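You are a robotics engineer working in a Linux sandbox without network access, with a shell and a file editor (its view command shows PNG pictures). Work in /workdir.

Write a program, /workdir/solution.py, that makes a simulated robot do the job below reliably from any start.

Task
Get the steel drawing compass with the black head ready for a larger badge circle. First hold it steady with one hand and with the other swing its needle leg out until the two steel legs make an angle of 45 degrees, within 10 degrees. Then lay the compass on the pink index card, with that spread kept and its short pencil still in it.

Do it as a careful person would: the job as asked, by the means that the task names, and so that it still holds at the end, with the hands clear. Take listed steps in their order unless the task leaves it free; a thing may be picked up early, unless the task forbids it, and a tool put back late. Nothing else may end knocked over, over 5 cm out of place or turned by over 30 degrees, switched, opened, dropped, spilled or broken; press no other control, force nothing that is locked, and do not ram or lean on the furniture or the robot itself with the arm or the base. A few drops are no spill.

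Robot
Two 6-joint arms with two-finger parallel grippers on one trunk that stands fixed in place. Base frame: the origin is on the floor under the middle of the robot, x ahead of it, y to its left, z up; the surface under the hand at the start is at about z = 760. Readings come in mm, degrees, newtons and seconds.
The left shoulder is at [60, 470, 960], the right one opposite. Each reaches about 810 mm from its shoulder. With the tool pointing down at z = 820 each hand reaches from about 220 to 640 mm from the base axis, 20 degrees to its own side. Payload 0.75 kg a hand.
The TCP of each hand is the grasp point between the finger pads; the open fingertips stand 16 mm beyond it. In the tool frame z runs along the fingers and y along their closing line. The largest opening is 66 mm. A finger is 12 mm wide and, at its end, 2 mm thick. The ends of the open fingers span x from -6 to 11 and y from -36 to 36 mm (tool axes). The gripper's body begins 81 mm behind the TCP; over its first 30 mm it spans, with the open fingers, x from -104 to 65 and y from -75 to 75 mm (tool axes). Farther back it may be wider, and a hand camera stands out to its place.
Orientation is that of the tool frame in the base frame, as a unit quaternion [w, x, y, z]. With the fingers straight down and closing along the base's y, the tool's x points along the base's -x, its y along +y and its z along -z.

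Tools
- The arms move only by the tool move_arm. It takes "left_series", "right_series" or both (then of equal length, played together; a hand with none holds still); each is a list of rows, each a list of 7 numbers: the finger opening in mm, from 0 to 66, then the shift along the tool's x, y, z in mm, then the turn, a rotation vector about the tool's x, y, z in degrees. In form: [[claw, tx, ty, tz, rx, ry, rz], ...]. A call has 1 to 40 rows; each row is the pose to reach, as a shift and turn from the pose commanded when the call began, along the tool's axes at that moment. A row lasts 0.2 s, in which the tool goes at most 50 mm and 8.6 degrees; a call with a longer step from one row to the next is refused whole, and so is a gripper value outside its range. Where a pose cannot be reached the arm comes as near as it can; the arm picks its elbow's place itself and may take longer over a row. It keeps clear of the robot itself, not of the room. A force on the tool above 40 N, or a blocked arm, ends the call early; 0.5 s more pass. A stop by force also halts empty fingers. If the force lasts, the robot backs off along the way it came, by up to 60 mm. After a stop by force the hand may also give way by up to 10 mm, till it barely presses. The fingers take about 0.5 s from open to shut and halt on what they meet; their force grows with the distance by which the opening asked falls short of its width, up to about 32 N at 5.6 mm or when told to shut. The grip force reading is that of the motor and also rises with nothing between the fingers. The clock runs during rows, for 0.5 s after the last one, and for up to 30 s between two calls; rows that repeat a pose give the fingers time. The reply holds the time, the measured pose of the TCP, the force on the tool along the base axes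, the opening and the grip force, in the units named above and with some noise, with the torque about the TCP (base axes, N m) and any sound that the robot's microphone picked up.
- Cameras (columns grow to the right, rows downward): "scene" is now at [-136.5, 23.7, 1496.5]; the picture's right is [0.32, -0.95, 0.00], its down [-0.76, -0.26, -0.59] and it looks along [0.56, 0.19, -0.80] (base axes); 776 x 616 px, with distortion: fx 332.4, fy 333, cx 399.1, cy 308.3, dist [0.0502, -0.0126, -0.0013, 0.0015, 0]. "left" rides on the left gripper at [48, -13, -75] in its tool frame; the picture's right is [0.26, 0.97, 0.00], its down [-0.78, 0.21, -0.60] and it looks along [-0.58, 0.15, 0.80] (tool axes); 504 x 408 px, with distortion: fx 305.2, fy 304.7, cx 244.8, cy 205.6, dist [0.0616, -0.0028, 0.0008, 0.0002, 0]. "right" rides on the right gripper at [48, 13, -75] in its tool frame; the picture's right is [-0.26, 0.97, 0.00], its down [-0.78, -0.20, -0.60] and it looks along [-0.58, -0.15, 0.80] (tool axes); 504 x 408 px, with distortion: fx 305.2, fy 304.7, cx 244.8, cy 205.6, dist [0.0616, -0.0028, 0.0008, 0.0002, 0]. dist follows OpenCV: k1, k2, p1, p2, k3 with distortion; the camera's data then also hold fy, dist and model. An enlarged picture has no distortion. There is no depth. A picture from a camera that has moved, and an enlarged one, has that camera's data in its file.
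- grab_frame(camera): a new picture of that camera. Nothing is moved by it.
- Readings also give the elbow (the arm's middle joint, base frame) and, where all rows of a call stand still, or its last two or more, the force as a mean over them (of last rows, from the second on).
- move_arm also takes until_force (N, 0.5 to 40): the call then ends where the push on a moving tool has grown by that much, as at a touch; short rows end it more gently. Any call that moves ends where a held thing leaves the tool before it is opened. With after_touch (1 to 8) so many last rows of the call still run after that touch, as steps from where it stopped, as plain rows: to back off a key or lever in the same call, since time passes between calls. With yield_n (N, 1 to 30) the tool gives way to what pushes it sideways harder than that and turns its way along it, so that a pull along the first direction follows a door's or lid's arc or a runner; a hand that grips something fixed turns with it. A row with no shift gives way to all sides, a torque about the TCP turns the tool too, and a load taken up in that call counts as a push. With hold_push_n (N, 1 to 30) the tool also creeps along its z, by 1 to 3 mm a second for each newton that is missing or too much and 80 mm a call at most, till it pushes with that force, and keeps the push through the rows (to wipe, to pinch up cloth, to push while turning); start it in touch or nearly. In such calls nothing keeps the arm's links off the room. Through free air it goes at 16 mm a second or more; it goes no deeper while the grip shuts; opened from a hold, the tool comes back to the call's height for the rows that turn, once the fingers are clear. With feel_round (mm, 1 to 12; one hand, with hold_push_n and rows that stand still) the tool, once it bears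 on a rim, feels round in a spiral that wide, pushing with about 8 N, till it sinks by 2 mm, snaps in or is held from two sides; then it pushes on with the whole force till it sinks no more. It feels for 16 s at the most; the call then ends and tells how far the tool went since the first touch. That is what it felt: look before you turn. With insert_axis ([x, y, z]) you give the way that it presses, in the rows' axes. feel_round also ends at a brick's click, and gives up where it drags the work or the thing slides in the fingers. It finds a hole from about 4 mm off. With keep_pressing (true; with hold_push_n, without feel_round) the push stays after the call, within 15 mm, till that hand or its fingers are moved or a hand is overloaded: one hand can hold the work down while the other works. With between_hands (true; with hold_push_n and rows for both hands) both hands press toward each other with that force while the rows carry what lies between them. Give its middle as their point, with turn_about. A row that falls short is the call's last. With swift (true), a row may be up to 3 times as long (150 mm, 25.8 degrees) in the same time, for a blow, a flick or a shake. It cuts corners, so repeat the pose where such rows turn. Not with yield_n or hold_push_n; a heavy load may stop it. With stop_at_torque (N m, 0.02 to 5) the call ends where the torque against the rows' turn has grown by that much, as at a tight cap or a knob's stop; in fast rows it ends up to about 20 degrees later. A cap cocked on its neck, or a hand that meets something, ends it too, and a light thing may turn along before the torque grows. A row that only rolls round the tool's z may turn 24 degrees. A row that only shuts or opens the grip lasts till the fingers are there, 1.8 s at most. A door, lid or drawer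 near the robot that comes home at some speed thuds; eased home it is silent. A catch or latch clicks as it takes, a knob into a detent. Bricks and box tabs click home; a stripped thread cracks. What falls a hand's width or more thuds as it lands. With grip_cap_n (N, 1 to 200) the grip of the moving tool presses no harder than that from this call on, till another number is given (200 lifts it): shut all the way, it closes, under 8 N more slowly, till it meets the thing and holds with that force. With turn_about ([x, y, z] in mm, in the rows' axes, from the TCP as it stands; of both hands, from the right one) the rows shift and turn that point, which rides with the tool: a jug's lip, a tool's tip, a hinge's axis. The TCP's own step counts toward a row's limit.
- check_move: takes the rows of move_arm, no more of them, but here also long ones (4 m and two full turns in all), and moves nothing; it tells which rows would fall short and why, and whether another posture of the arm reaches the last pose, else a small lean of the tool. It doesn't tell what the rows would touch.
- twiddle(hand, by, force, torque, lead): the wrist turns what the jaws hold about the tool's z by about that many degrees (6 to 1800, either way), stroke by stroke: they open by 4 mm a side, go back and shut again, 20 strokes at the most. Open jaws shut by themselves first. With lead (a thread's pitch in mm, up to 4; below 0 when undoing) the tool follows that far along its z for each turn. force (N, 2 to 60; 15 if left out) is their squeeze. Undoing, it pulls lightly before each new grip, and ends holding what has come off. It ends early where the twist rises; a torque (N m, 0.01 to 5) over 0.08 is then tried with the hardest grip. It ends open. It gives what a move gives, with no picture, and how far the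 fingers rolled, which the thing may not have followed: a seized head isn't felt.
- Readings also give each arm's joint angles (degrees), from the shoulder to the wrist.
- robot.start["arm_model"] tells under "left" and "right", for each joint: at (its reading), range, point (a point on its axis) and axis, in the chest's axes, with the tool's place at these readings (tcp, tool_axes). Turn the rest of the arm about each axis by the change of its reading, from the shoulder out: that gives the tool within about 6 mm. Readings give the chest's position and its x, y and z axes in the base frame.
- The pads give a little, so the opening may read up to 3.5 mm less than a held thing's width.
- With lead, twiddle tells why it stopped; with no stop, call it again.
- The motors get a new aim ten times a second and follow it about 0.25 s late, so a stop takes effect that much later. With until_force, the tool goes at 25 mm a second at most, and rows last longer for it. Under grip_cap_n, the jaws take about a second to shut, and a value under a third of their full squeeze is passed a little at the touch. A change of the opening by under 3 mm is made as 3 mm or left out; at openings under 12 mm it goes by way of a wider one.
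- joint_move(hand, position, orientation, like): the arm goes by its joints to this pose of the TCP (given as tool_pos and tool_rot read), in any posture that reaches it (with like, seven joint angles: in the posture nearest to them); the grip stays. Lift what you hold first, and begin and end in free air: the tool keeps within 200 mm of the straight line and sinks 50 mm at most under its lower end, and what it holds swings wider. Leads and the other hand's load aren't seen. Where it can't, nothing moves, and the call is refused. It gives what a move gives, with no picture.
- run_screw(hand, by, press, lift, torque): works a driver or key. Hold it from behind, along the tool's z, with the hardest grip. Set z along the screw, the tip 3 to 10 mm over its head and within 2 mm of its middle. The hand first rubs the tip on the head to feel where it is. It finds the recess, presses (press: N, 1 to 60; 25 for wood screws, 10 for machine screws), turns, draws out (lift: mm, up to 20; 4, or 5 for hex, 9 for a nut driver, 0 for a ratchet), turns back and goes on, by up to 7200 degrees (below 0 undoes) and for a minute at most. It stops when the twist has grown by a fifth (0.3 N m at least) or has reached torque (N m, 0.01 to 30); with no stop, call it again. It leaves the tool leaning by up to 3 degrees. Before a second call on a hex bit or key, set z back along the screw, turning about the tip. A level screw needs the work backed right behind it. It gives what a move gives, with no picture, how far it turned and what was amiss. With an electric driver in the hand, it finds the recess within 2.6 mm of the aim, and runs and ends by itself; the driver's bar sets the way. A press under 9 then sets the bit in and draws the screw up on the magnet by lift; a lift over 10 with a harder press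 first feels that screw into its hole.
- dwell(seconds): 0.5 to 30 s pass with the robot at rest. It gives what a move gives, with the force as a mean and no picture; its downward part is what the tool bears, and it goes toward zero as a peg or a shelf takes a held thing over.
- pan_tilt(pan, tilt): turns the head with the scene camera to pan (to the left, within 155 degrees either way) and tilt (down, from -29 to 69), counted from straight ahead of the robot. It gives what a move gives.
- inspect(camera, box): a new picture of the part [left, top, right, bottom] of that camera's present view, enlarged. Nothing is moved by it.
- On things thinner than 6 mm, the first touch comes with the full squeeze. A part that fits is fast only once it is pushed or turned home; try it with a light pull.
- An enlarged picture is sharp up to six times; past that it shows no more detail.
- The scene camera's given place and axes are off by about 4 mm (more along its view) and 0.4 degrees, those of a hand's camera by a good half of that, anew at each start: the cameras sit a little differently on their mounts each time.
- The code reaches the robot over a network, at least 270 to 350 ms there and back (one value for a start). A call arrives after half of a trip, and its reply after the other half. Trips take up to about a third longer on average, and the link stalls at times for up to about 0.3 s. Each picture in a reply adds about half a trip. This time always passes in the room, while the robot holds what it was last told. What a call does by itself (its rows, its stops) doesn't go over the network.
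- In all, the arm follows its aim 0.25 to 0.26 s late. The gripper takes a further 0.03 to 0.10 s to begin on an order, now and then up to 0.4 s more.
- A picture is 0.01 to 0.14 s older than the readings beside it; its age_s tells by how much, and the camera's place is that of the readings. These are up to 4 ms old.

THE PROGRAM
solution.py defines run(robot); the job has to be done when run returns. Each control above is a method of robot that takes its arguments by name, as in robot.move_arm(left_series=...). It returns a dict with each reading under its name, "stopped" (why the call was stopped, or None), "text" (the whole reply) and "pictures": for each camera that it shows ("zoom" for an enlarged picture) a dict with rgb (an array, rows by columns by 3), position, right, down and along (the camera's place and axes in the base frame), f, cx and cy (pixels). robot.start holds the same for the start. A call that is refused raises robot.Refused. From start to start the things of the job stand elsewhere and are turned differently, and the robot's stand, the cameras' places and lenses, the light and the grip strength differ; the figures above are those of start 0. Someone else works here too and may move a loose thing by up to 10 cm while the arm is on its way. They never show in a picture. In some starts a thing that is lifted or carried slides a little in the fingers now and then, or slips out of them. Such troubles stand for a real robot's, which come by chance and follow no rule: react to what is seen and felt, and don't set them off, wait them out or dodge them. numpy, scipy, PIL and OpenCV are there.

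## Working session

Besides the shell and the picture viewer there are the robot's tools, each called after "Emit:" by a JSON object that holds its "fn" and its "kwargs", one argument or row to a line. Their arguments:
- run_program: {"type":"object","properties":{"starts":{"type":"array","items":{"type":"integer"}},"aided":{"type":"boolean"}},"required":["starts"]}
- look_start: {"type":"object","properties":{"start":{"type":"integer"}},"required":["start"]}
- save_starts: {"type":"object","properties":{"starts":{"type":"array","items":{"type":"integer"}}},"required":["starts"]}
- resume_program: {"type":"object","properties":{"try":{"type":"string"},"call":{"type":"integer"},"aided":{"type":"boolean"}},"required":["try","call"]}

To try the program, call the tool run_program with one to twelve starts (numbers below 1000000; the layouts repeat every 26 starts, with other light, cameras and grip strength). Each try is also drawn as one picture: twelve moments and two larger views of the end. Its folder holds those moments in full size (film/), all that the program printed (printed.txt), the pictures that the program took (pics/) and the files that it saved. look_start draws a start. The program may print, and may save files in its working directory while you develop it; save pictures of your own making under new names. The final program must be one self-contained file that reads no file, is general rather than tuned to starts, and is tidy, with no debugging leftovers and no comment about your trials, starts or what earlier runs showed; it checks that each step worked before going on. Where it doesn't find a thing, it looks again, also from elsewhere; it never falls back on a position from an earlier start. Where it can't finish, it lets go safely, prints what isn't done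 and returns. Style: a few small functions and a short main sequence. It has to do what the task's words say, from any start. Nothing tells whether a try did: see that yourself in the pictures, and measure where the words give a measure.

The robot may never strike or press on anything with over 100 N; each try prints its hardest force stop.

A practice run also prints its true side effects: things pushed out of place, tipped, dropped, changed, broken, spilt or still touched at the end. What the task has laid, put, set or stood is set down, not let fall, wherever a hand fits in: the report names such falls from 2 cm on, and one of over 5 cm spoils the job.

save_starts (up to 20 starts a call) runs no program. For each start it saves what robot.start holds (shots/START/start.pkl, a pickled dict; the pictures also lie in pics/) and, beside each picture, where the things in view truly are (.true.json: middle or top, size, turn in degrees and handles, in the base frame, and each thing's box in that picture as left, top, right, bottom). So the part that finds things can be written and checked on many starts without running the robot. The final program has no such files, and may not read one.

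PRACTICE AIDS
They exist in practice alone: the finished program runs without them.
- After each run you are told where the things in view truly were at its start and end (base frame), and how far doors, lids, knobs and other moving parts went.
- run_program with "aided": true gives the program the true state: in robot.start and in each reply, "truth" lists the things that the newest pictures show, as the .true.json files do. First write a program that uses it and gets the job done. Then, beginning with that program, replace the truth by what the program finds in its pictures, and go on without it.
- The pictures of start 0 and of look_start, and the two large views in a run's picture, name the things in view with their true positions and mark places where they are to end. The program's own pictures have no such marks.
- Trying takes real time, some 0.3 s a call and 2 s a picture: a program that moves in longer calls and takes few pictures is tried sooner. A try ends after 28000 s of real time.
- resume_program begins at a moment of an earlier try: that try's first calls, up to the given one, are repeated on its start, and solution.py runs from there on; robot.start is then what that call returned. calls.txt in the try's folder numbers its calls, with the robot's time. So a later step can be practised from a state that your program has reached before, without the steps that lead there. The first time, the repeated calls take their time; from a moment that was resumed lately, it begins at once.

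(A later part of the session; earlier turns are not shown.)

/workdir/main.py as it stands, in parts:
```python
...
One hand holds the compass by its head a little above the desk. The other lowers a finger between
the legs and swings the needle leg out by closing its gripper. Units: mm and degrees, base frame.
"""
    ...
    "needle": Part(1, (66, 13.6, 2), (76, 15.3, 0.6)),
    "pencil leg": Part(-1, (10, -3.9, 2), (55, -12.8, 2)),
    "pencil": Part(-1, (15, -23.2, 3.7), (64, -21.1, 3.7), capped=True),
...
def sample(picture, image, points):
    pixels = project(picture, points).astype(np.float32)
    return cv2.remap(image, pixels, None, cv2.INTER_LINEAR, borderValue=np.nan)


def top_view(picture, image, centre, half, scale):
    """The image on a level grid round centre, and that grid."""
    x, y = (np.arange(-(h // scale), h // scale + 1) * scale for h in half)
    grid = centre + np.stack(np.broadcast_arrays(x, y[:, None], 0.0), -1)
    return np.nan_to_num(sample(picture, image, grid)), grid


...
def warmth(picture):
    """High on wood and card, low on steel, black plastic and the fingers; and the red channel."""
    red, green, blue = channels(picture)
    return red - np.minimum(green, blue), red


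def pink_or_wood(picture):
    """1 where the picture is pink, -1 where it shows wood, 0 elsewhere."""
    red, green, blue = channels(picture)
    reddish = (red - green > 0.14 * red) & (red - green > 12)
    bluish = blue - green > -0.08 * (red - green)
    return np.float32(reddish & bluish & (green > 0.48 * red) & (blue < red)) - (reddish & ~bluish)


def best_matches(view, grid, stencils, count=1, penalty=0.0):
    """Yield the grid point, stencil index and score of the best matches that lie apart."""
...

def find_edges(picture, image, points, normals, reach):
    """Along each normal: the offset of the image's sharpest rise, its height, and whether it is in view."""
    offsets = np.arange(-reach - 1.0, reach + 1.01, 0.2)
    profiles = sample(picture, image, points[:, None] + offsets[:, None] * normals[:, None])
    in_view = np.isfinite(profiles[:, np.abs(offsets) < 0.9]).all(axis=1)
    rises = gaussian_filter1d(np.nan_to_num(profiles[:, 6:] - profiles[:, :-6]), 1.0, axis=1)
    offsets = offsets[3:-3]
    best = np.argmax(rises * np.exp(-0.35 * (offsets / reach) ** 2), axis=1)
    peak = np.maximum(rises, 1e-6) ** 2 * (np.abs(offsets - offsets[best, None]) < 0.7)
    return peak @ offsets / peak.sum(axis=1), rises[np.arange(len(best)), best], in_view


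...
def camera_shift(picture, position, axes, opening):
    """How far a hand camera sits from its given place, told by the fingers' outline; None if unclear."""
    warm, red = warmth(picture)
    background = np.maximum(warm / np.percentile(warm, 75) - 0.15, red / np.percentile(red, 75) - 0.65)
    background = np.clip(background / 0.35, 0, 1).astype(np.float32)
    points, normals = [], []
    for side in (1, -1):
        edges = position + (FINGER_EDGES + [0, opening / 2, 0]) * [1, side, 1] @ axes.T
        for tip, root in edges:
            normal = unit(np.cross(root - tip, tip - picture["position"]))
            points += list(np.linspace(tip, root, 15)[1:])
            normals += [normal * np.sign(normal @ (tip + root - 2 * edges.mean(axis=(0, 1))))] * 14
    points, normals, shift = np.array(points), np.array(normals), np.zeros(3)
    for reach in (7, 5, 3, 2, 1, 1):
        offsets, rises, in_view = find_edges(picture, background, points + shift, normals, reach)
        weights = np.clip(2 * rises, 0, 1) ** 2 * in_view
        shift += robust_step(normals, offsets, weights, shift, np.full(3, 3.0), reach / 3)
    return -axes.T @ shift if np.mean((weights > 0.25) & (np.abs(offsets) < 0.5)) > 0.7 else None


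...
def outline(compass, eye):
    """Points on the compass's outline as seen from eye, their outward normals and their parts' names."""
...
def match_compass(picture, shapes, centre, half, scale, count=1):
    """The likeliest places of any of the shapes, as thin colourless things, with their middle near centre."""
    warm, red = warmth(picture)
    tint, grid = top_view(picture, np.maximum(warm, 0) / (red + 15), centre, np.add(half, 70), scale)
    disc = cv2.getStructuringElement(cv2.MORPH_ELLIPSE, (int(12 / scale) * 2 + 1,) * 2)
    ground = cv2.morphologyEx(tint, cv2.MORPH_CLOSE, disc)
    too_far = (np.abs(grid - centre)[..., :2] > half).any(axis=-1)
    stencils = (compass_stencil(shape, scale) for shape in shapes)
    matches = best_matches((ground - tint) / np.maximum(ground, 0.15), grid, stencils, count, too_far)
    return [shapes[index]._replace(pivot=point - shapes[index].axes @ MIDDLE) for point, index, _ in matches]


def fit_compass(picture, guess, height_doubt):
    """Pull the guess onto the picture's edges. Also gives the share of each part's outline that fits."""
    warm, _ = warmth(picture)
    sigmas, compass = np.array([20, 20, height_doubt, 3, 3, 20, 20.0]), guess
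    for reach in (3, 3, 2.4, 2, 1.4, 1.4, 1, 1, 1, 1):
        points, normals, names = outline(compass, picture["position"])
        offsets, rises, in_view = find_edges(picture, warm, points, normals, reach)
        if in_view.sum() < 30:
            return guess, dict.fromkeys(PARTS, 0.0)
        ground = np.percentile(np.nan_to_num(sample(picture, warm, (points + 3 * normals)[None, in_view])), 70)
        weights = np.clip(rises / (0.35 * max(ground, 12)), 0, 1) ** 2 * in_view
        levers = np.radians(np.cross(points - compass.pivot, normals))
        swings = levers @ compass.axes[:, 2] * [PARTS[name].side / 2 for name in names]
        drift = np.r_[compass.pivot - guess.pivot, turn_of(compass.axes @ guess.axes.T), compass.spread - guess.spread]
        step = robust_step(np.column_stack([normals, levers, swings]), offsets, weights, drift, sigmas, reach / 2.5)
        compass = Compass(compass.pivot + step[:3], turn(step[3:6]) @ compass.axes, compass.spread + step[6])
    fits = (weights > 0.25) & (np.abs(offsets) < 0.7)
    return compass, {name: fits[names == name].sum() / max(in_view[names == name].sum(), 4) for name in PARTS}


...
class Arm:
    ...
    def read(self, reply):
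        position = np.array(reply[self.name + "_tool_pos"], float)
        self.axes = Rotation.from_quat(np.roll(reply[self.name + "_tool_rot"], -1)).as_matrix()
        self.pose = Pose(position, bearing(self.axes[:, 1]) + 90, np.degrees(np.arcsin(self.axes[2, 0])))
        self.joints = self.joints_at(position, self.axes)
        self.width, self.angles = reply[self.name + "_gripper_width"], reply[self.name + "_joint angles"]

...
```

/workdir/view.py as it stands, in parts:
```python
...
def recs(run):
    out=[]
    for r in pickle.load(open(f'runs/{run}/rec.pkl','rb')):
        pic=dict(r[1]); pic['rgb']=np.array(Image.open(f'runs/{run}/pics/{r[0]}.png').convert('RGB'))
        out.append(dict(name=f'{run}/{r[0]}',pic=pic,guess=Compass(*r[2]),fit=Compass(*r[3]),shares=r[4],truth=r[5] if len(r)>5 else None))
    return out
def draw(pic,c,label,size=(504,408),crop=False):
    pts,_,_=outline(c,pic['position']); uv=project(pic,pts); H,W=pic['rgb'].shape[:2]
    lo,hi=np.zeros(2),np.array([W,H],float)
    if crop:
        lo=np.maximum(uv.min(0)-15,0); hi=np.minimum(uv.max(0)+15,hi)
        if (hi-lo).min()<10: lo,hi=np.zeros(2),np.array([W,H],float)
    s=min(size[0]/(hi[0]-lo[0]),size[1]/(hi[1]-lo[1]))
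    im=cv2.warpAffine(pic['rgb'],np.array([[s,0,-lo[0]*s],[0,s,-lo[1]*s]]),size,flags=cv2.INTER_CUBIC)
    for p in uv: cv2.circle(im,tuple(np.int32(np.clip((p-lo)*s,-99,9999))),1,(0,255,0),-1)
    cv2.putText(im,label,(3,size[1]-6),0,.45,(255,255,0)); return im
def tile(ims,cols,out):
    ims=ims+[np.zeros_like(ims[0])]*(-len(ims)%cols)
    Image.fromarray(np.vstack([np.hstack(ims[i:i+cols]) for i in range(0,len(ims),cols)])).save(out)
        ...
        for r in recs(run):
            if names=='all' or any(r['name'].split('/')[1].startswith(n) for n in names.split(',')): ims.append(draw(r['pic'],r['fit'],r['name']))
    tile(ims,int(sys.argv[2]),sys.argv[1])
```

```bash
cd /workdir && python view.py pics/m.png 2 012_start6:012 012_start17:015; ls runs; grep -v "^    [0-9]" runs/012_start6/log.txt | head -40
```

```text
002_start1
004_start6
005_start1
006_start1
007_start1
007_start8
008_start3
009_start1
010_start2
011_start2
012_start11
012_start13
012_start17
012_start20
012_start6
012_start8
  SHIFT [ 1.5 -0.7  0.3]
  SHIFT [-4.3 -4.   7.4]
== survey call 0 t 0
      TRUTH [495.0, 679.0, 765.0] [-0.01, 0.09, 1.0] 23.6 [[534.0, 711.0, 763.0]]
  CARD 007_scene Card(centre=array([683., 432., 760.]), yaw=np.float64(43.0))
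      TRUTH [495.0, 679.0, 765.0] [-0.01, 0.09, 1.0] 23.6 [[534.0, 711.0, 763.0]]
  FIT 008_zoom piv [497.4 680.3 765. ] h 26.6 up [-0.7 -0.2] s 24.0 | 1.00 1.00 0.97 0.76 0.50 0.79 0.90 0.89 | match d [ 0.3  0.7 -0. ]
  FIND [-4.8 -1.8  0. ] guess piv [502.3 682.1 765. ] h 30.0 up [0. 0.] s 24.0
== pick_up call 8 t 16.4
  go left [492.4 676.9 853.9] yaw 33.6 lean 30.0 err [-1.3 -1.8 -1.5] lag [ 0.2 -0.  -0.   0.   0.   0.8] [ 0.  -1.9  0.  -0.7 -0.5  0.4]
      TRUTH [495.0, 679.0, 765.0] [-0.01, 0.09, 1.0] 23.6 [[534.0, 711.0, 763.0]]
  SHIFT [ 0.9 -0.9  1.5]
  FIT 012_left piv [498.2 675.2 767. ] h 25.9 up [-1.2 -2.4] s 24.3 | 0.76 0.92 0.28 0.67 0.50 1.00 1.00 1.00 | match d [ 1.2  0.1 -2. ]
  FIND NONE guess piv [497.4 680.3 765. ] h 26.6 up [-0.7 -0.2] s 24.0
!! SETBACK the left hand doesn't see the compass where it should be
== clear_hands call 12 t 31.0
== survey call 16 t 42.0
      TRUTH [495.0, 679.0, 765.0] [-0.01, 0.09, 1.0] 23.6 [[534.0, 711.0, 763.0]]
  CARD 018_scene Card(centre=array([683., 432., 760.]), yaw=np.float64(44.5))
      TRUTH [495.0, 679.0, 765.0] [-0.01, 0.09, 1.0] 23.6 [[534.0, 711.0, 763.0]]
  FIT 019_zoom piv [497.6 680.4 765. ] h 26.6 up [-0.6 -0.2] s 24.1 | 1.00 1.00 1.00 0.76 0.50 0.71 0.80 0.94 | match d [ 0.2  0.6 -0. ]
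  FIND [-4.7 -1.7  0. ] guess piv [502.3 682.1 765. ] h 30.0 up [0. 0.] s 24.0
== pick_up call 19 t 43.2
  go left [492.5 677.  853.9] yaw 33.6 lean 30.0 err [-0.5 -0.7 -0.1] lag [ 0.4 -0.1  0.2  0.  -0.1  0.9] [-0.2 -2.  -0.7 -0.7 -0.9 -0.3]
      TRUTH [495.0, 679.0, 765.0] [-0.01, 0.09, 1.0] 23.6 [[534.0, 711.0, 763.0]]
  SHIFT [ 1.6 -0.8  1.6]
  FIT 023_left piv [498.5 675.4 767.5] h 25.8 up [-1.  -2.8] s 24.4 | 0.76 0.92 0.28 0.62 0.50 1.00 1.00 1.00 | match d [ 1.  -0.1 -2.5]
  FIND NONE guess piv [497.6 680.4 765. ] h 26.6 up [-0.6 -0.2] s 24.1
!! SETBACK the left hand doesn't see the compass where it should be
== clear_hands call 23 t 58.0
== survey call 27 t 69.0
      TRUTH [495.0, 679.0, 765.0] [-0.01, 0.09, 1.0] 23.6 [[534.0, 711.0, 763.0]]
  CARD 029_scene Card(centre=array([683., 433., 760.]), yaw=np.float64(43.0))
      TRUTH [495.0, 679.0, 765.0] [-0.01, 0.09, 1.0] 23.6 [[534.0, 711.0, 763.0]]
  FIT 030_zoom piv [497.7 680.5 765. ] h 26.7 up [-0.5  0.1] s 24.1 | 1.00 1.00 0.97 0.76 0.50 0.64 0.75 0.94 | match d [ 0.   0.6 -0. ]
  FIND [-4.5 -1.6  0. ] guess piv [502.3 682.1 765. ] h 30.0 up [0. 0.] s 24.0
== pick_up call 30 t 70.2
  go left [492.6 677.1 853.9] yaw 33.7 lean 30.0 err [-1.2 -0.9 -1.2] lag [ 0.3 -0.1  0.1  0.   0.3  0.9] [-0.3 -2.  -0.7 -0.8 -0.6 -0.7]
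      TRUTH [495.0, 679.0, 765.0] [-0.01, 0.09, 1.0] 23.6 [[534.0, 711.0, 763.0]]
  SHIFT [ 1.4 -0.9  1.5]Traceback (most recent call last):
  File "/workdir/view.py", line 28, in <module>
    for r in recs(run):
             ~~~~^^^^^
  File "/workdir/view.py", line 8, in recs
    pic=dict(r[1]); pic['rgb']=np.array(Image.open(f'runs/{run}/pics/{r[0]}.png').convert('RGB'))
                                        ~~~~~~~~~~^^^^^^^^^^^^^^^^^^^^^^^^^^^^^^^
    fp = builtins.open(filename, "rb")
FileNotFoundError: [Errno 2] No such file or directory: 'runs/012_start6/pics/008_zoom.png'
```

View /workdir/pics/m.png

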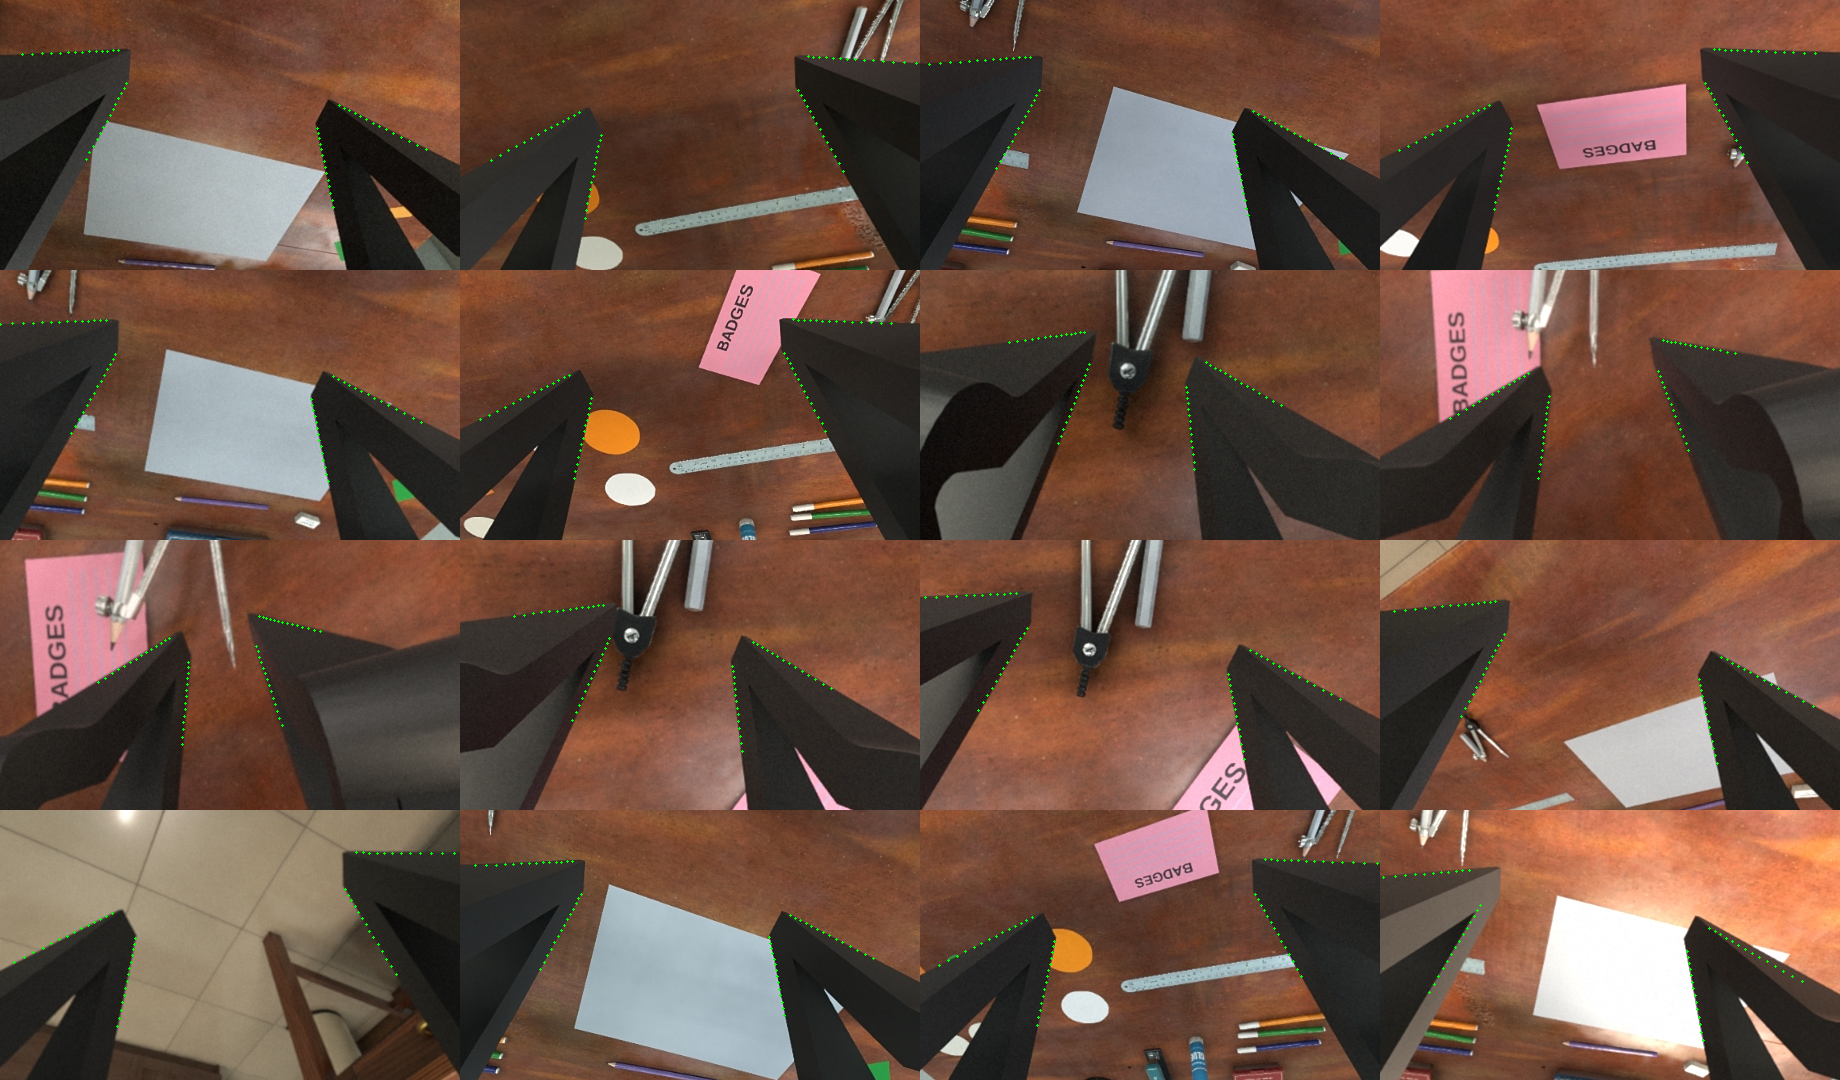

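```bash
cd /workdir && ls runs/012_start6/pics | head -20; sed -n 425,440p main.py
```

```text
000_left.json
000_left.png
000_right.json
000_right.png
000_scene.json
000_scene.png
009_scene.json
009_scene.png
010_zoom.json
010_zoom.png
015_left.json
015_left.png
024_scene.json
024_scene.png
025_zoom.json
025_zoom.png
030_left.json
030_left.png
039_scene.json
039_scene.png
    def play(self, aims):
        """Send joint aims as rows of move_arm."""
        path = [self.aim]
        for aim in aims:
            (here, here_axes), (there, there_axes) = self.tool_at(path[-1]), self.tool_at(aim)
            count = int(max(norm(there - here) / 40, norm(turn_of(here_axes.T @ there_axes)) / 7.5)) + 1
            path += list(np.linspace(path[-1], aim, count + 1)[1:])
        for first in range(1, len(path), 23):
            here, here_axes = self.tool_at(self.aim)
            rows = [np.r_[self.opening, (there - here) @ here_axes, turn_of(here_axes.T @ there_axes)].tolist()
                    for there, there_axes in map(self.tool_at, path[first:first + 23])]
            reply = self.robot.move_arm(**{self.name + "_series": rows})
            self.read(reply)
            self.aim = path[first + len(rows) - 1]
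            if reply["stopped"] or "out of reach" in reply["text"]:
                self.aim = self.joints
```

```bash
cd /workdir && head -24 runs/012_start6/calls.txt | cut -c1-150; head -30 runs/012_start6/log.txt | cut -c1-150; ls runs/012_start6
```

```text
1 5.3 s move_arm
2 7.9 s move_arm
3 8.9 s joint_move
4 14.1 s move_arm
5 15.2 s joint_move
6 16.4 s pan_tilt
7 16.7 s grab_frame
8 20.5 s inspect
9 26.9 s move_arm
10 29.7 s move_arm
11 31.0 s dwell
12 31.3 s grab_frame
13 32.7 s move_arm
14 38.1 s move_arm
15 40.9 s move_arm
16 42.0 s joint_move
17 43.2 s pan_tilt
18 43.5 s grab_frame
19 47.5 s inspect
20 53.9 s move_arm
21 56.7 s move_arm
22 58.0 s dwell
23 58.3 s grab_frame
24 59.7 s move_arm
  SHIFT [ 1.5 -0.7  0.3]
  SHIFT [-4.3 -4.   7.4]
== survey call 0 t 0
    1 5.3 ml [395.5 528.1 974.6] q [ -9   0 107  -1  75 -20] F [17  3  2] w 66.0  
    2 7.9 ml [381.4 387.7 969.6] q [ 15  -1 109  -1  74   0] F [15 -4  1] w 66.0  
    3 8.9 jl [380.5 384.8 969.5] q [ 15  -1 109   0  74   0] F [16 -5  2] w 66.0  
    4 14.1 mr [ 381.7 -382.1  973.7] q [ 15  -2 109   1  74  -1] F [14  5  0] w 66.0  
    5 15.2 jr [ 380.5 -385.3  973.1] q [ 15  -2 109   0  74   0] F [8 0 0] w 66.0  
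      TRUTH [495.0, 679.0, 765.0] [-0.01, 0.09, 1.0] 23.6 [[534.0, 711.0, 763.0]]
  CARD 007_scene Card(centre=array([683., 432., 760.]), yaw=np.float64(43.0))
      TRUTH [495.0, 679.0, 765.0] [-0.01, 0.09, 1.0] 23.6 [[534.0, 711.0, 763.0]]
  FIT 008_zoom piv [497.4 680.3 765. ] h 26.6 up [-0.7 -0.2] s 24.0 | 1.00 1.00 0.97 0.76 0.50 0.79 0.90 0.89 | match d [ 0.3  0.7 -0. ]
  FIND [-4.8 -1.8  0. ] guess piv [502.3 682.1 765. ] h 30.0 up [0. 0.] s 24.0
== pick_up call 8 t 16.4
    9 26.9 ml [482.6 568.8 889.2] q [ -4  17 104 -25  54 -97] F [ 3 -2  6] w 66.0  
    10 29.7 ml [491.1 675.1 852.4] q [ -23   19  112  -15   20 -156] F [4 0 6] w 66.0  
  go left [492.4 676.9 853.9] yaw 33.6 lean 30.0 err [-1.3 -1.8 -1.5] lag [ 0.2 -0.  -0.   0.   0.   0.8] [ 0.  -1.9  0.  -0.7 -0.5  0.4]
      TRUTH [495.0, 679.0, 765.0] [-0.01, 0.09, 1.0] 23.6 [[534.0, 711.0, 763.0]]
  SHIFT [ 0.9 -0.9  1.5]
  FIT 012_left piv [498.2 675.2 767. ] h 25.9 up [-1.2 -2.4] s 24.3 | 0.76 0.92 0.28 0.67 0.50 1.00 1.00 1.00 | match d [ 1.2  0.1 -2. ]
  FIND NONE guess piv [497.4 680.3 765. ] h 26.6 up [-0.7 -0.2] s 24.0
!! SETBACK the left hand doesn't see the compass where it should be
== clear_hands call 12 t 31.0
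    13 32.7 ml [486.6 672.9 882.2] q [ -23   15  111  -12   26 -160] F [ -1  -1 -10] w 66.0  
    14 38.1 ml [435.6 453.6 950.6] q [  6  10  99  -7  76 -47] F [17 -2 -1] w 66.0  
    15 40.9 ml [381.4 385.8 981.9] q [ 15  -4 109   0  74  -1] F [15 -4  3] w 66.0  
    16 42.0 jl [380.4 385.  980.3] q [ 15  -3 109   0  74   0] F [-1  1  2] w 66.0  
== survey call 16 t 42.0
      TRUTH [495.0, 679.0, 765.0] [-0.01, 0.09, 1.0] 23.6 [[534.0, 711.0, 763.0]]
  CARD 018_scene Card(centre=array([683., 432., 760.]), yaw=np.float64(44.5))
calls.txt
film
film.png
log.txt
pics
printed.txt
rec.pkl
solution.py
```

```bash
cd /workdir && python - <<'E'
import re
s=open('view.py').read()
s=s.replace("""    out=[]
    for r in pickle""","""    out=[]
    import glob,os
    calls=[int(l.split()[0]) for l in open(f'runs/{run}/calls.txt') if l.split()[-1] in('grab_frame','inspect')]
    files=sorted((f for f in glob.glob(f'runs/{run}/pics/*.png') if not os.path.basename(f).startswith('000')),key=lambda f:int(os.path.basename(f).split('_')[0]))
    M=dict(zip(calls,files))
    for r in pickle""").replace("Image.open(f'runs/{run}/pics/{r[0]}.png')","Image.open(M[int(r[0].split('_')[0])])")
s=s.replace("ims.append(draw(r['pic'],r['fit'],r['name']))","ims.append(draw(r['pic'],r['fit'],r['name'],size=(756,612) if len(sys.argv[2])>1 else (504,408),crop=len(sys.argv[2])>1))").replace("int(sys.argv[2])","int(sys.argv[2][0])")
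open('view.py','w').write(s)
E
python view.py pics/m.png 2c 012_start6:012 012_start17:015
```

```text
(no output)
```

View /workdir/pics/m.png

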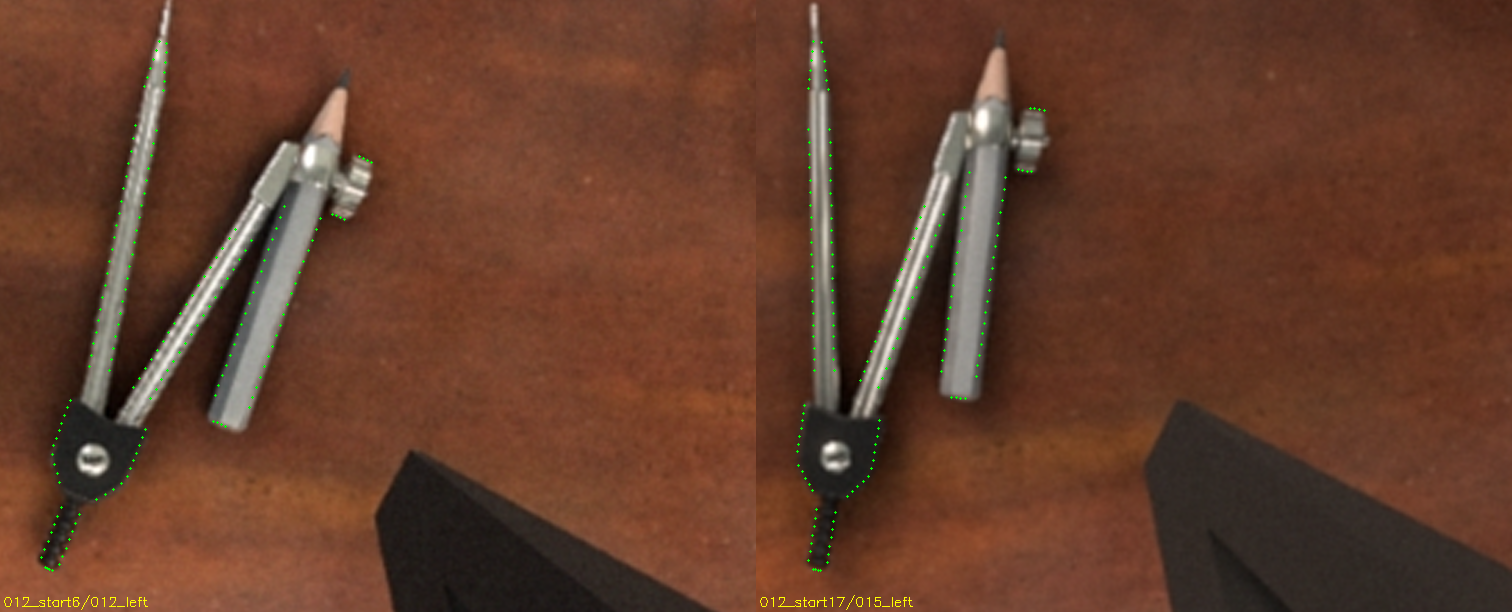

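```bash
cd /workdir && cat > t5.py <<'E'
from view import *
ims=[]
for run,n in (('012_start6','012'),('012_start17','015')):
    r=[r for r in recs(run) if r['name'].split('/')[1].startswith(n)][0]
    pic=r['pic']; warm,red=warmth(pic)
    for im in (warm*2.5, 350*np.maximum(warm,0)/(red+15)):
        p=dict(pic,rgb=np.uint8(np.clip(im,0,255))[...,None].repeat(3,2))
        ims.append(draw(p,r['fit'],'',size=(450,612),crop=True))
    pts,nor,names=outline(r['fit'],pic['position'])
    o,ri,iv=find_edges(pic,warm,pts,nor,1)
    np.set_printoptions(precision=1,suppress=True,linewidth=200)
    for nm in ('needle leg','pencil leg','pencil'): print(nm,o[names==nm],ri[names==nm].round())
tile(ims,4,'pics/m.png')
E
python t5.py
```

```text
needle leg [-0.  -0.2  0.3  0.   0.3  0.3  0.  -0.2 -0.1 -0.   0.  -0.   0.   0.   0.   0.  -0.  -0.   0.2  0.  -0.   0.   0.2  0.3  0.5  0.2  0.4  0.2  0.2  0.2  0.2  0.   0.   0.   0.2  0.   0.   0.   0.
  0.  -0.  -0.2] [10. 10. 10.  7.  8.  6.  7. 11. 13. 17. 17. 17. 14. 14. 13. 17. 15. 14. 16. 15. 16.  5.  8. 10. 12. 15. 15. 17. 15. 18. 19. 23. 24. 23. 23. 19. 21. 21. 21. 20. 18. 17.]
pencil leg [-0.  -0.2 -0.   0.2  0.   0.   0.2 -0.  -0.2 -0.3 -0.   0.   0.2  0.  -0.   0.2  0.2  0.4  0.7  0.7  0.7  0.7  0.5  0.5  0.4  0.5  0.5  0.5  0.5  0.5  0.5  0.7  0.3  0.7  0.7  0.6] [ 5.  6.  5.  4.  5.  6.  5.  7.  6.  8.  5.  8. 10. 12. 11. 10.  6.  7. 16. 15. 13. 14. 14. 14. 13. 13. 12.  8.  9.  6.  6.  5.  7.  4.  4.  2.]
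pencil [ 0.5  0.5  0.7  0.5  0.7  0.7  0.7  0.5  0.7  0.9  0.7  0.7  0.8  0.7  0.9  0.9  0.8  0.2  1.1  0.5  0.4  0.2  0.2  0.2  0.2  0.2  0.   0.   0.   0.  -0.  -0.2 -0.2 -0.2 -0.2 -0.2 -0.3 -0.  -0.
 -0.  -0.   0. ] [12. 11. 11. 11. 11. 10. 11.  9.  8.  9.  9.  9. 10. 10.  7.  4.  3.  2.  4. 21. 20. 21. 20. 21. 21. 18. 18. 18. 19. 19. 17. 20. 22. 23. 20. 17. 17. 14. 23. 24. 25. 25.]
needle leg [-0.   0.   0.   0.2  0.   0.   0.2 -0.   0.  -0.   0.  -0.   0.  -0.  -0.   0.2  0.   0.2  0.1  0.   0.2 -0.8  0.5  0.8  0.7  0.5  0.7  0.5  0.7  0.7  0.7  0.7  0.7  0.5  0.7  0.7  0.5  0.5  0.5
  0.5  0.2  0.2] [15. 16. 16. 15. 18. 17. 16. 16. 16. 19. 22. 22. 20. 17. 15. 13. 18. 23. 21. 19. 19.  5.  4.  7.  8.  9.  9.  9.  9.  8. 10. 11. 13. 14. 12. 11. 11. 12. 12. 12. 16. 16.]
pencil leg [ 0.2  0.3  0.2 -0.2  0.2  0.2  0.2  0.2  0.5  0.2  0.4  0.3  0.2  0.3  0.2  0.5  0.3  0.   1.2  1.2  1.2  1.2  1.1  1.1  0.7  0.7  1.   1.1  1.2  1.3  0.7  1.   1.   0.8  0.5  0.5] [ 4.  6.  8. 10. 12. 12. 12. 11. 11.  8. 10. 10. 14. 15. 14. 16. 11. 10.  8.  7.  7.  8.  7.  6.  6.  5.  4.  4.  3.  1.  1.  2.  3.  3.  1.  2.]
pencil [ 0.3  0.3  0.5  0.5  0.5  0.7  0.7  0.5  1.   1.   1.1  1.2  1.1  1.1  1.2  1.2 -1.3  1.3  1.4  0.9  0.8  0.7  0.7  0.5  0.7  0.7  0.7  0.3  0.3  0.5  0.2  0.2  0.   0.   0.2  0.   0.  -0.  -0.2
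 -0.   0.   0.2] [11. 10.  8. 10.  7.  7.  5.  4.  3.  2.  2.  4.  3.  3.  2.  2.  2.  2.  0. 13. 10. 11. 12. 12. 12. 10. 10. 11. 11. 12. 11. 12. 13. 12. 12. 12. 12. 11. 16. 16. 18. 20.]
```

View /workdir/pics/m.png

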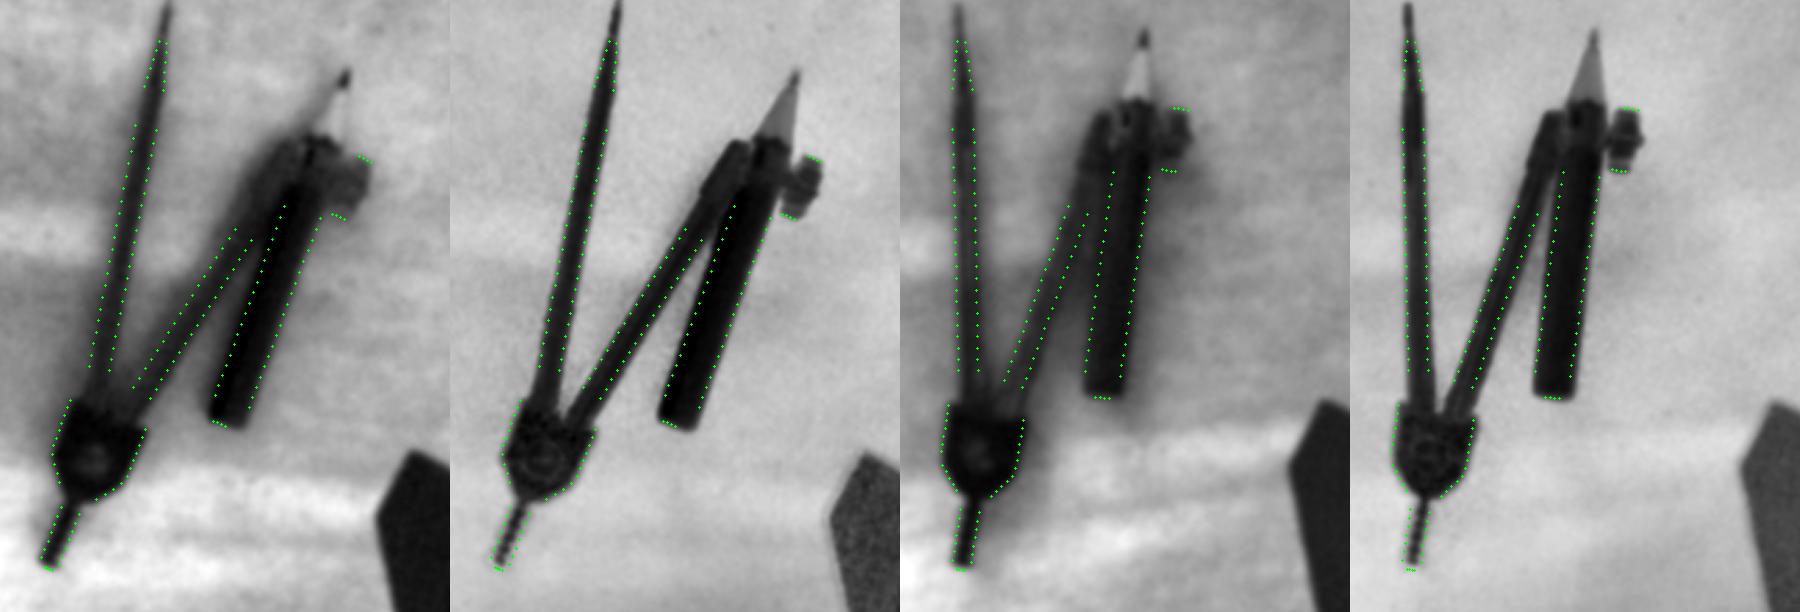

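```bash
cd /workdir && python - <<'E'
s=open('main.py').read()
s=s.replace('''def pink_or_wood(picture):''','''def tint(picture):
    """Warmth without the shadows."""
    warm, red = warmth(picture)
    return np.maximum(warm, 0) / (red + 20)


def pink_or_wood(picture):''')
s=s.replace('''    warm, red = warmth(picture)
    tint, grid = top_view(picture, np.maximum(warm, 0) / (red + 15), centre, np.add(half, 70), scale)
''','''    view, grid = top_view(picture, tint(picture), centre, np.add(half, 70), scale)
''').replace("ground = cv2.morphologyEx(tint, cv2","ground = cv2.morphologyEx(view, cv2").replace("best_matches((ground - tint)","best_matches((ground - view)")
s=s.replace('''    warm, _ = warmth(picture)
    sigmas, compass''','''    image = tint(picture)
    sigmas, compass''').replace("find_edges(picture, warm, points, normals, reach)","find_edges(picture, image, points, normals, reach)")
s=s.replace("sample(picture, warm, (points + 3","sample(picture, image, (points + 3").replace("(0.35 * max(ground, 12))","(0.35 * max(ground, 0.1))")
open('main.py','w').write(s)
E
cat > t6.py <<'E'
from view import *
import glob,os
np.set_printoptions(precision=2,suppress=True,linewidth=200)
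R=[]
for run in sorted(glob.glob('runs/01[12]*')):
    rr=recs(os.path.basename(run))
    if 'start6' in run: rr=rr[:2]
    R+=rr
print(len(R))
S=[]
for r in R:
    c,f=fit_compass(r['pic'],r['guess'],3)
    S.append(list(f.values())); 
    m=min(f[n] for n in('needle leg','pencil leg','pencil'))
    if m<0.7: print(r['name'],np.array(list(f.values())),np.array(list(r['shares'].values())))
print(np.mean(S,0),np.mean([list(r['shares'].values()) for r in R],0))
E
python t6.py
```

```text
101
011_start2/014_left [0.88 1.   0.58 0.43 1.   0.86 1.   0.89] [0.98 1.   0.69 0.76 1.   1.   0.9  1.  ]
011_start2/017_left [0.97 0.   0.78 0.57 1.   1.   1.   1.  ] [1.   0.   0.86 0.76 1.   1.   1.   0.94]
011_start2/028_left [1.   0.   0.82 0.66 0.   0.21 0.8  0.94] [1.   0.   0.89 0.78 0.   0.21 0.75 0.94]
011_start2/091_zoom [1.   1.   0.61 0.55 1.   0.64 0.7  0.78] [1.   0.92 0.94 0.76 0.5  0.86 1.   0.56]
011_start2/096_right [1.   1.   0.61 0.64 1.   0.86 1.   0.78] [1.   1.   0.67 0.86 0.5  0.86 1.   1.  ]
011_start2/100_right [1.   1.   0.56 0.79 0.   1.   1.   0.72] [0.98 1.   0.69 0.8  0.   1.   1.   0.78]
011_start2/107_right [1.   0.   0.76 0.69 0.   0.   0.7  1.  ] [1.   0.   0.88 0.67 0.   0.   0.9  1.  ]
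011_start2/114_right [1.   0.   0.77 0.67 0.   0.43 0.88 0.72] [0.98 0.   0.75 0.71 0.   0.14 0.8  0.89]
012_start11/011_left [0.98 1.   0.72 0.57 1.   1.   1.   0.56] [0.88 1.   0.47 0.57 0.5  0.86 1.   1.  ]
012_start11/089_zoom [1.   1.   0.78 0.62 0.38 0.36 0.5  0.78] [1.   0.92 0.81 0.74 0.5  0.71 0.75 0.5 ]
012_start11/093_right [0.98 1.   0.53 0.6  1.   0.93 1.   0.78] [1.   1.   0.5  0.64 0.5  0.64 0.62 0.94]
012_start11/096_right [0.98 1.   0.56 0.59 0.   1.   1.   1.  ] [1.   1.   0.53 0.57 0.   0.64 0.8  0.83]
012_start11/108_right [1.   0.   0.72 0.62 0.   0.21 0.88 1.  ] [1.   0.   0.84 0.66 0.   0.14 0.7  0.78]
012_start11/117_right [0.92 0.   0.89 0.5  0.   1.   0.88 0.67] [0.97 0.   0.9  0.54 0.   0.5  0.6  0.89]
012_start13/007_zoom [1.   1.   0.72 0.64 0.75 0.5  0.75 0.78] [1.   1.   1.   0.83 0.88 0.71 0.75 0.83]
012_start13/015_right [0.95 1.   0.56 0.5  1.   0.93 1.   0.72] [0.98 1.   0.44 0.86 0.75 1.   1.   1.  ]
012_start13/019_right [1.   0.   0.5  0.73 0.   0.71 1.   0.67] [1.   0.   0.61 0.92 0.   0.71 1.   1.  ]
012_start13/032_right [1.   0.   0.64 0.87 0.   0.43 0.6  0.83] [1.   0.   0.79 0.83 0.   0.36 0.6  0.94]
012_start13/094_zoom [1.   0.75 0.75 0.69 0.75 0.93 1.   0.78] [1.   0.83 0.97 0.79 0.12 1.   1.   1.  ]
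012_start17/015_left [0.95 1.   0.42 0.5  1.   1.   1.   0.78] [0.81 0.92 0.39 0.5  0.5  1.   1.   1.  ]
012_start17/026_left [0.98 1.   0.44 0.55 1.   0.93 1.   0.61] [0.86 0.92 0.39 0.6  0.5  0.86 1.   1.  ]
012_start17/029_left [1.   0.   0.69 0.74 0.75 1.   1.   0.67] [0.86 0.   0.44 0.57 0.   1.   1.   1.  ]
012_start17/043_left [1.   0.   0.69 0.86 0.   0.14 0.9  0.83] [0.92 0.   0.54 0.8  0.   0.07 0.7  0.89]
012_start17/107_zoom [0.05 0.33 0.17 0.45 0.   0.   0.   0.22] [0.05 0.42 0.17 0.45 0.   0.   0.   0.22]
012_start20/007_zoom [1.   1.   0.58 0.43 0.75 0.5  0.3  1.  ] [1.   1.   0.97 0.88 0.62 0.57 1.   0.78]
012_start20/013_left [0.81 0.83 0.17 0.5  1.   1.   1.   0.61] [1.   0.92 0.5  0.74 0.5  0.86 1.   1.  ]
012_start20/017_left [0.93 0.   0.5  0.52 1.   1.   1.   0.67] [0.98 0.   0.5  0.88 0.62 0.86 1.   1.  ]
012_start20/026_left [0.97 0.   0.5  0.57 0.   0.   0.9  0.94] [1.   0.   0.64 0.82 0.   0.   0.88 1.  ]
012_start20/090_zoom [0.98 1.   0.39 0.48 1.   0.43 0.5  1.  ] [1.   0.83 0.64 0.81 0.62 0.79 0.75 0.72]
012_start20/094_right [1.   1.   0.42 0.5  1.   0.71 1.   0.78] [1.   1.   1.   0.93 1.   0.86 1.   0.78]
012_start20/097_right [1.   1.   0.5  0.57 0.   0.86 1.   0.78] [1.   1.   0.97 0.79 0.   0.93 1.   0.78]
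012_start20/108_right [1.   0.   0.5  0.67 0.   0.21 0.5  0.94] [0.97 0.   1.   0.71 0.   0.36 0.6  0.83]
012_start20/115_right [1.   0.   0.71 0.62 0.   0.5  0.9  0.5 ] [1.   0.   0.88 0.86 0.   0.43 0.7  1.  ]
012_start6/012_left [1.   0.92 0.69 0.62 1.   1.   1.   0.61] [0.76 0.92 0.28 0.67 0.5  1.   1.   1.  ]
012_start8/013_left [0.9  1.   0.53 0.55 1.   1.   1.   0.78] [0.98 1.   0.47 0.71 0.88 1.   1.   1.  ]
012_start8/016_left [1.   0.   0.72 0.67 1.   1.   1.   0.89] [1.   0.   0.89 0.76 0.75 1.   1.   1.  ]
[0.97 0.41 0.79 0.79 0.52 0.51 0.8  0.59] [0.97 0.42 0.84 0.83 0.38 0.43 0.77 0.79]
```

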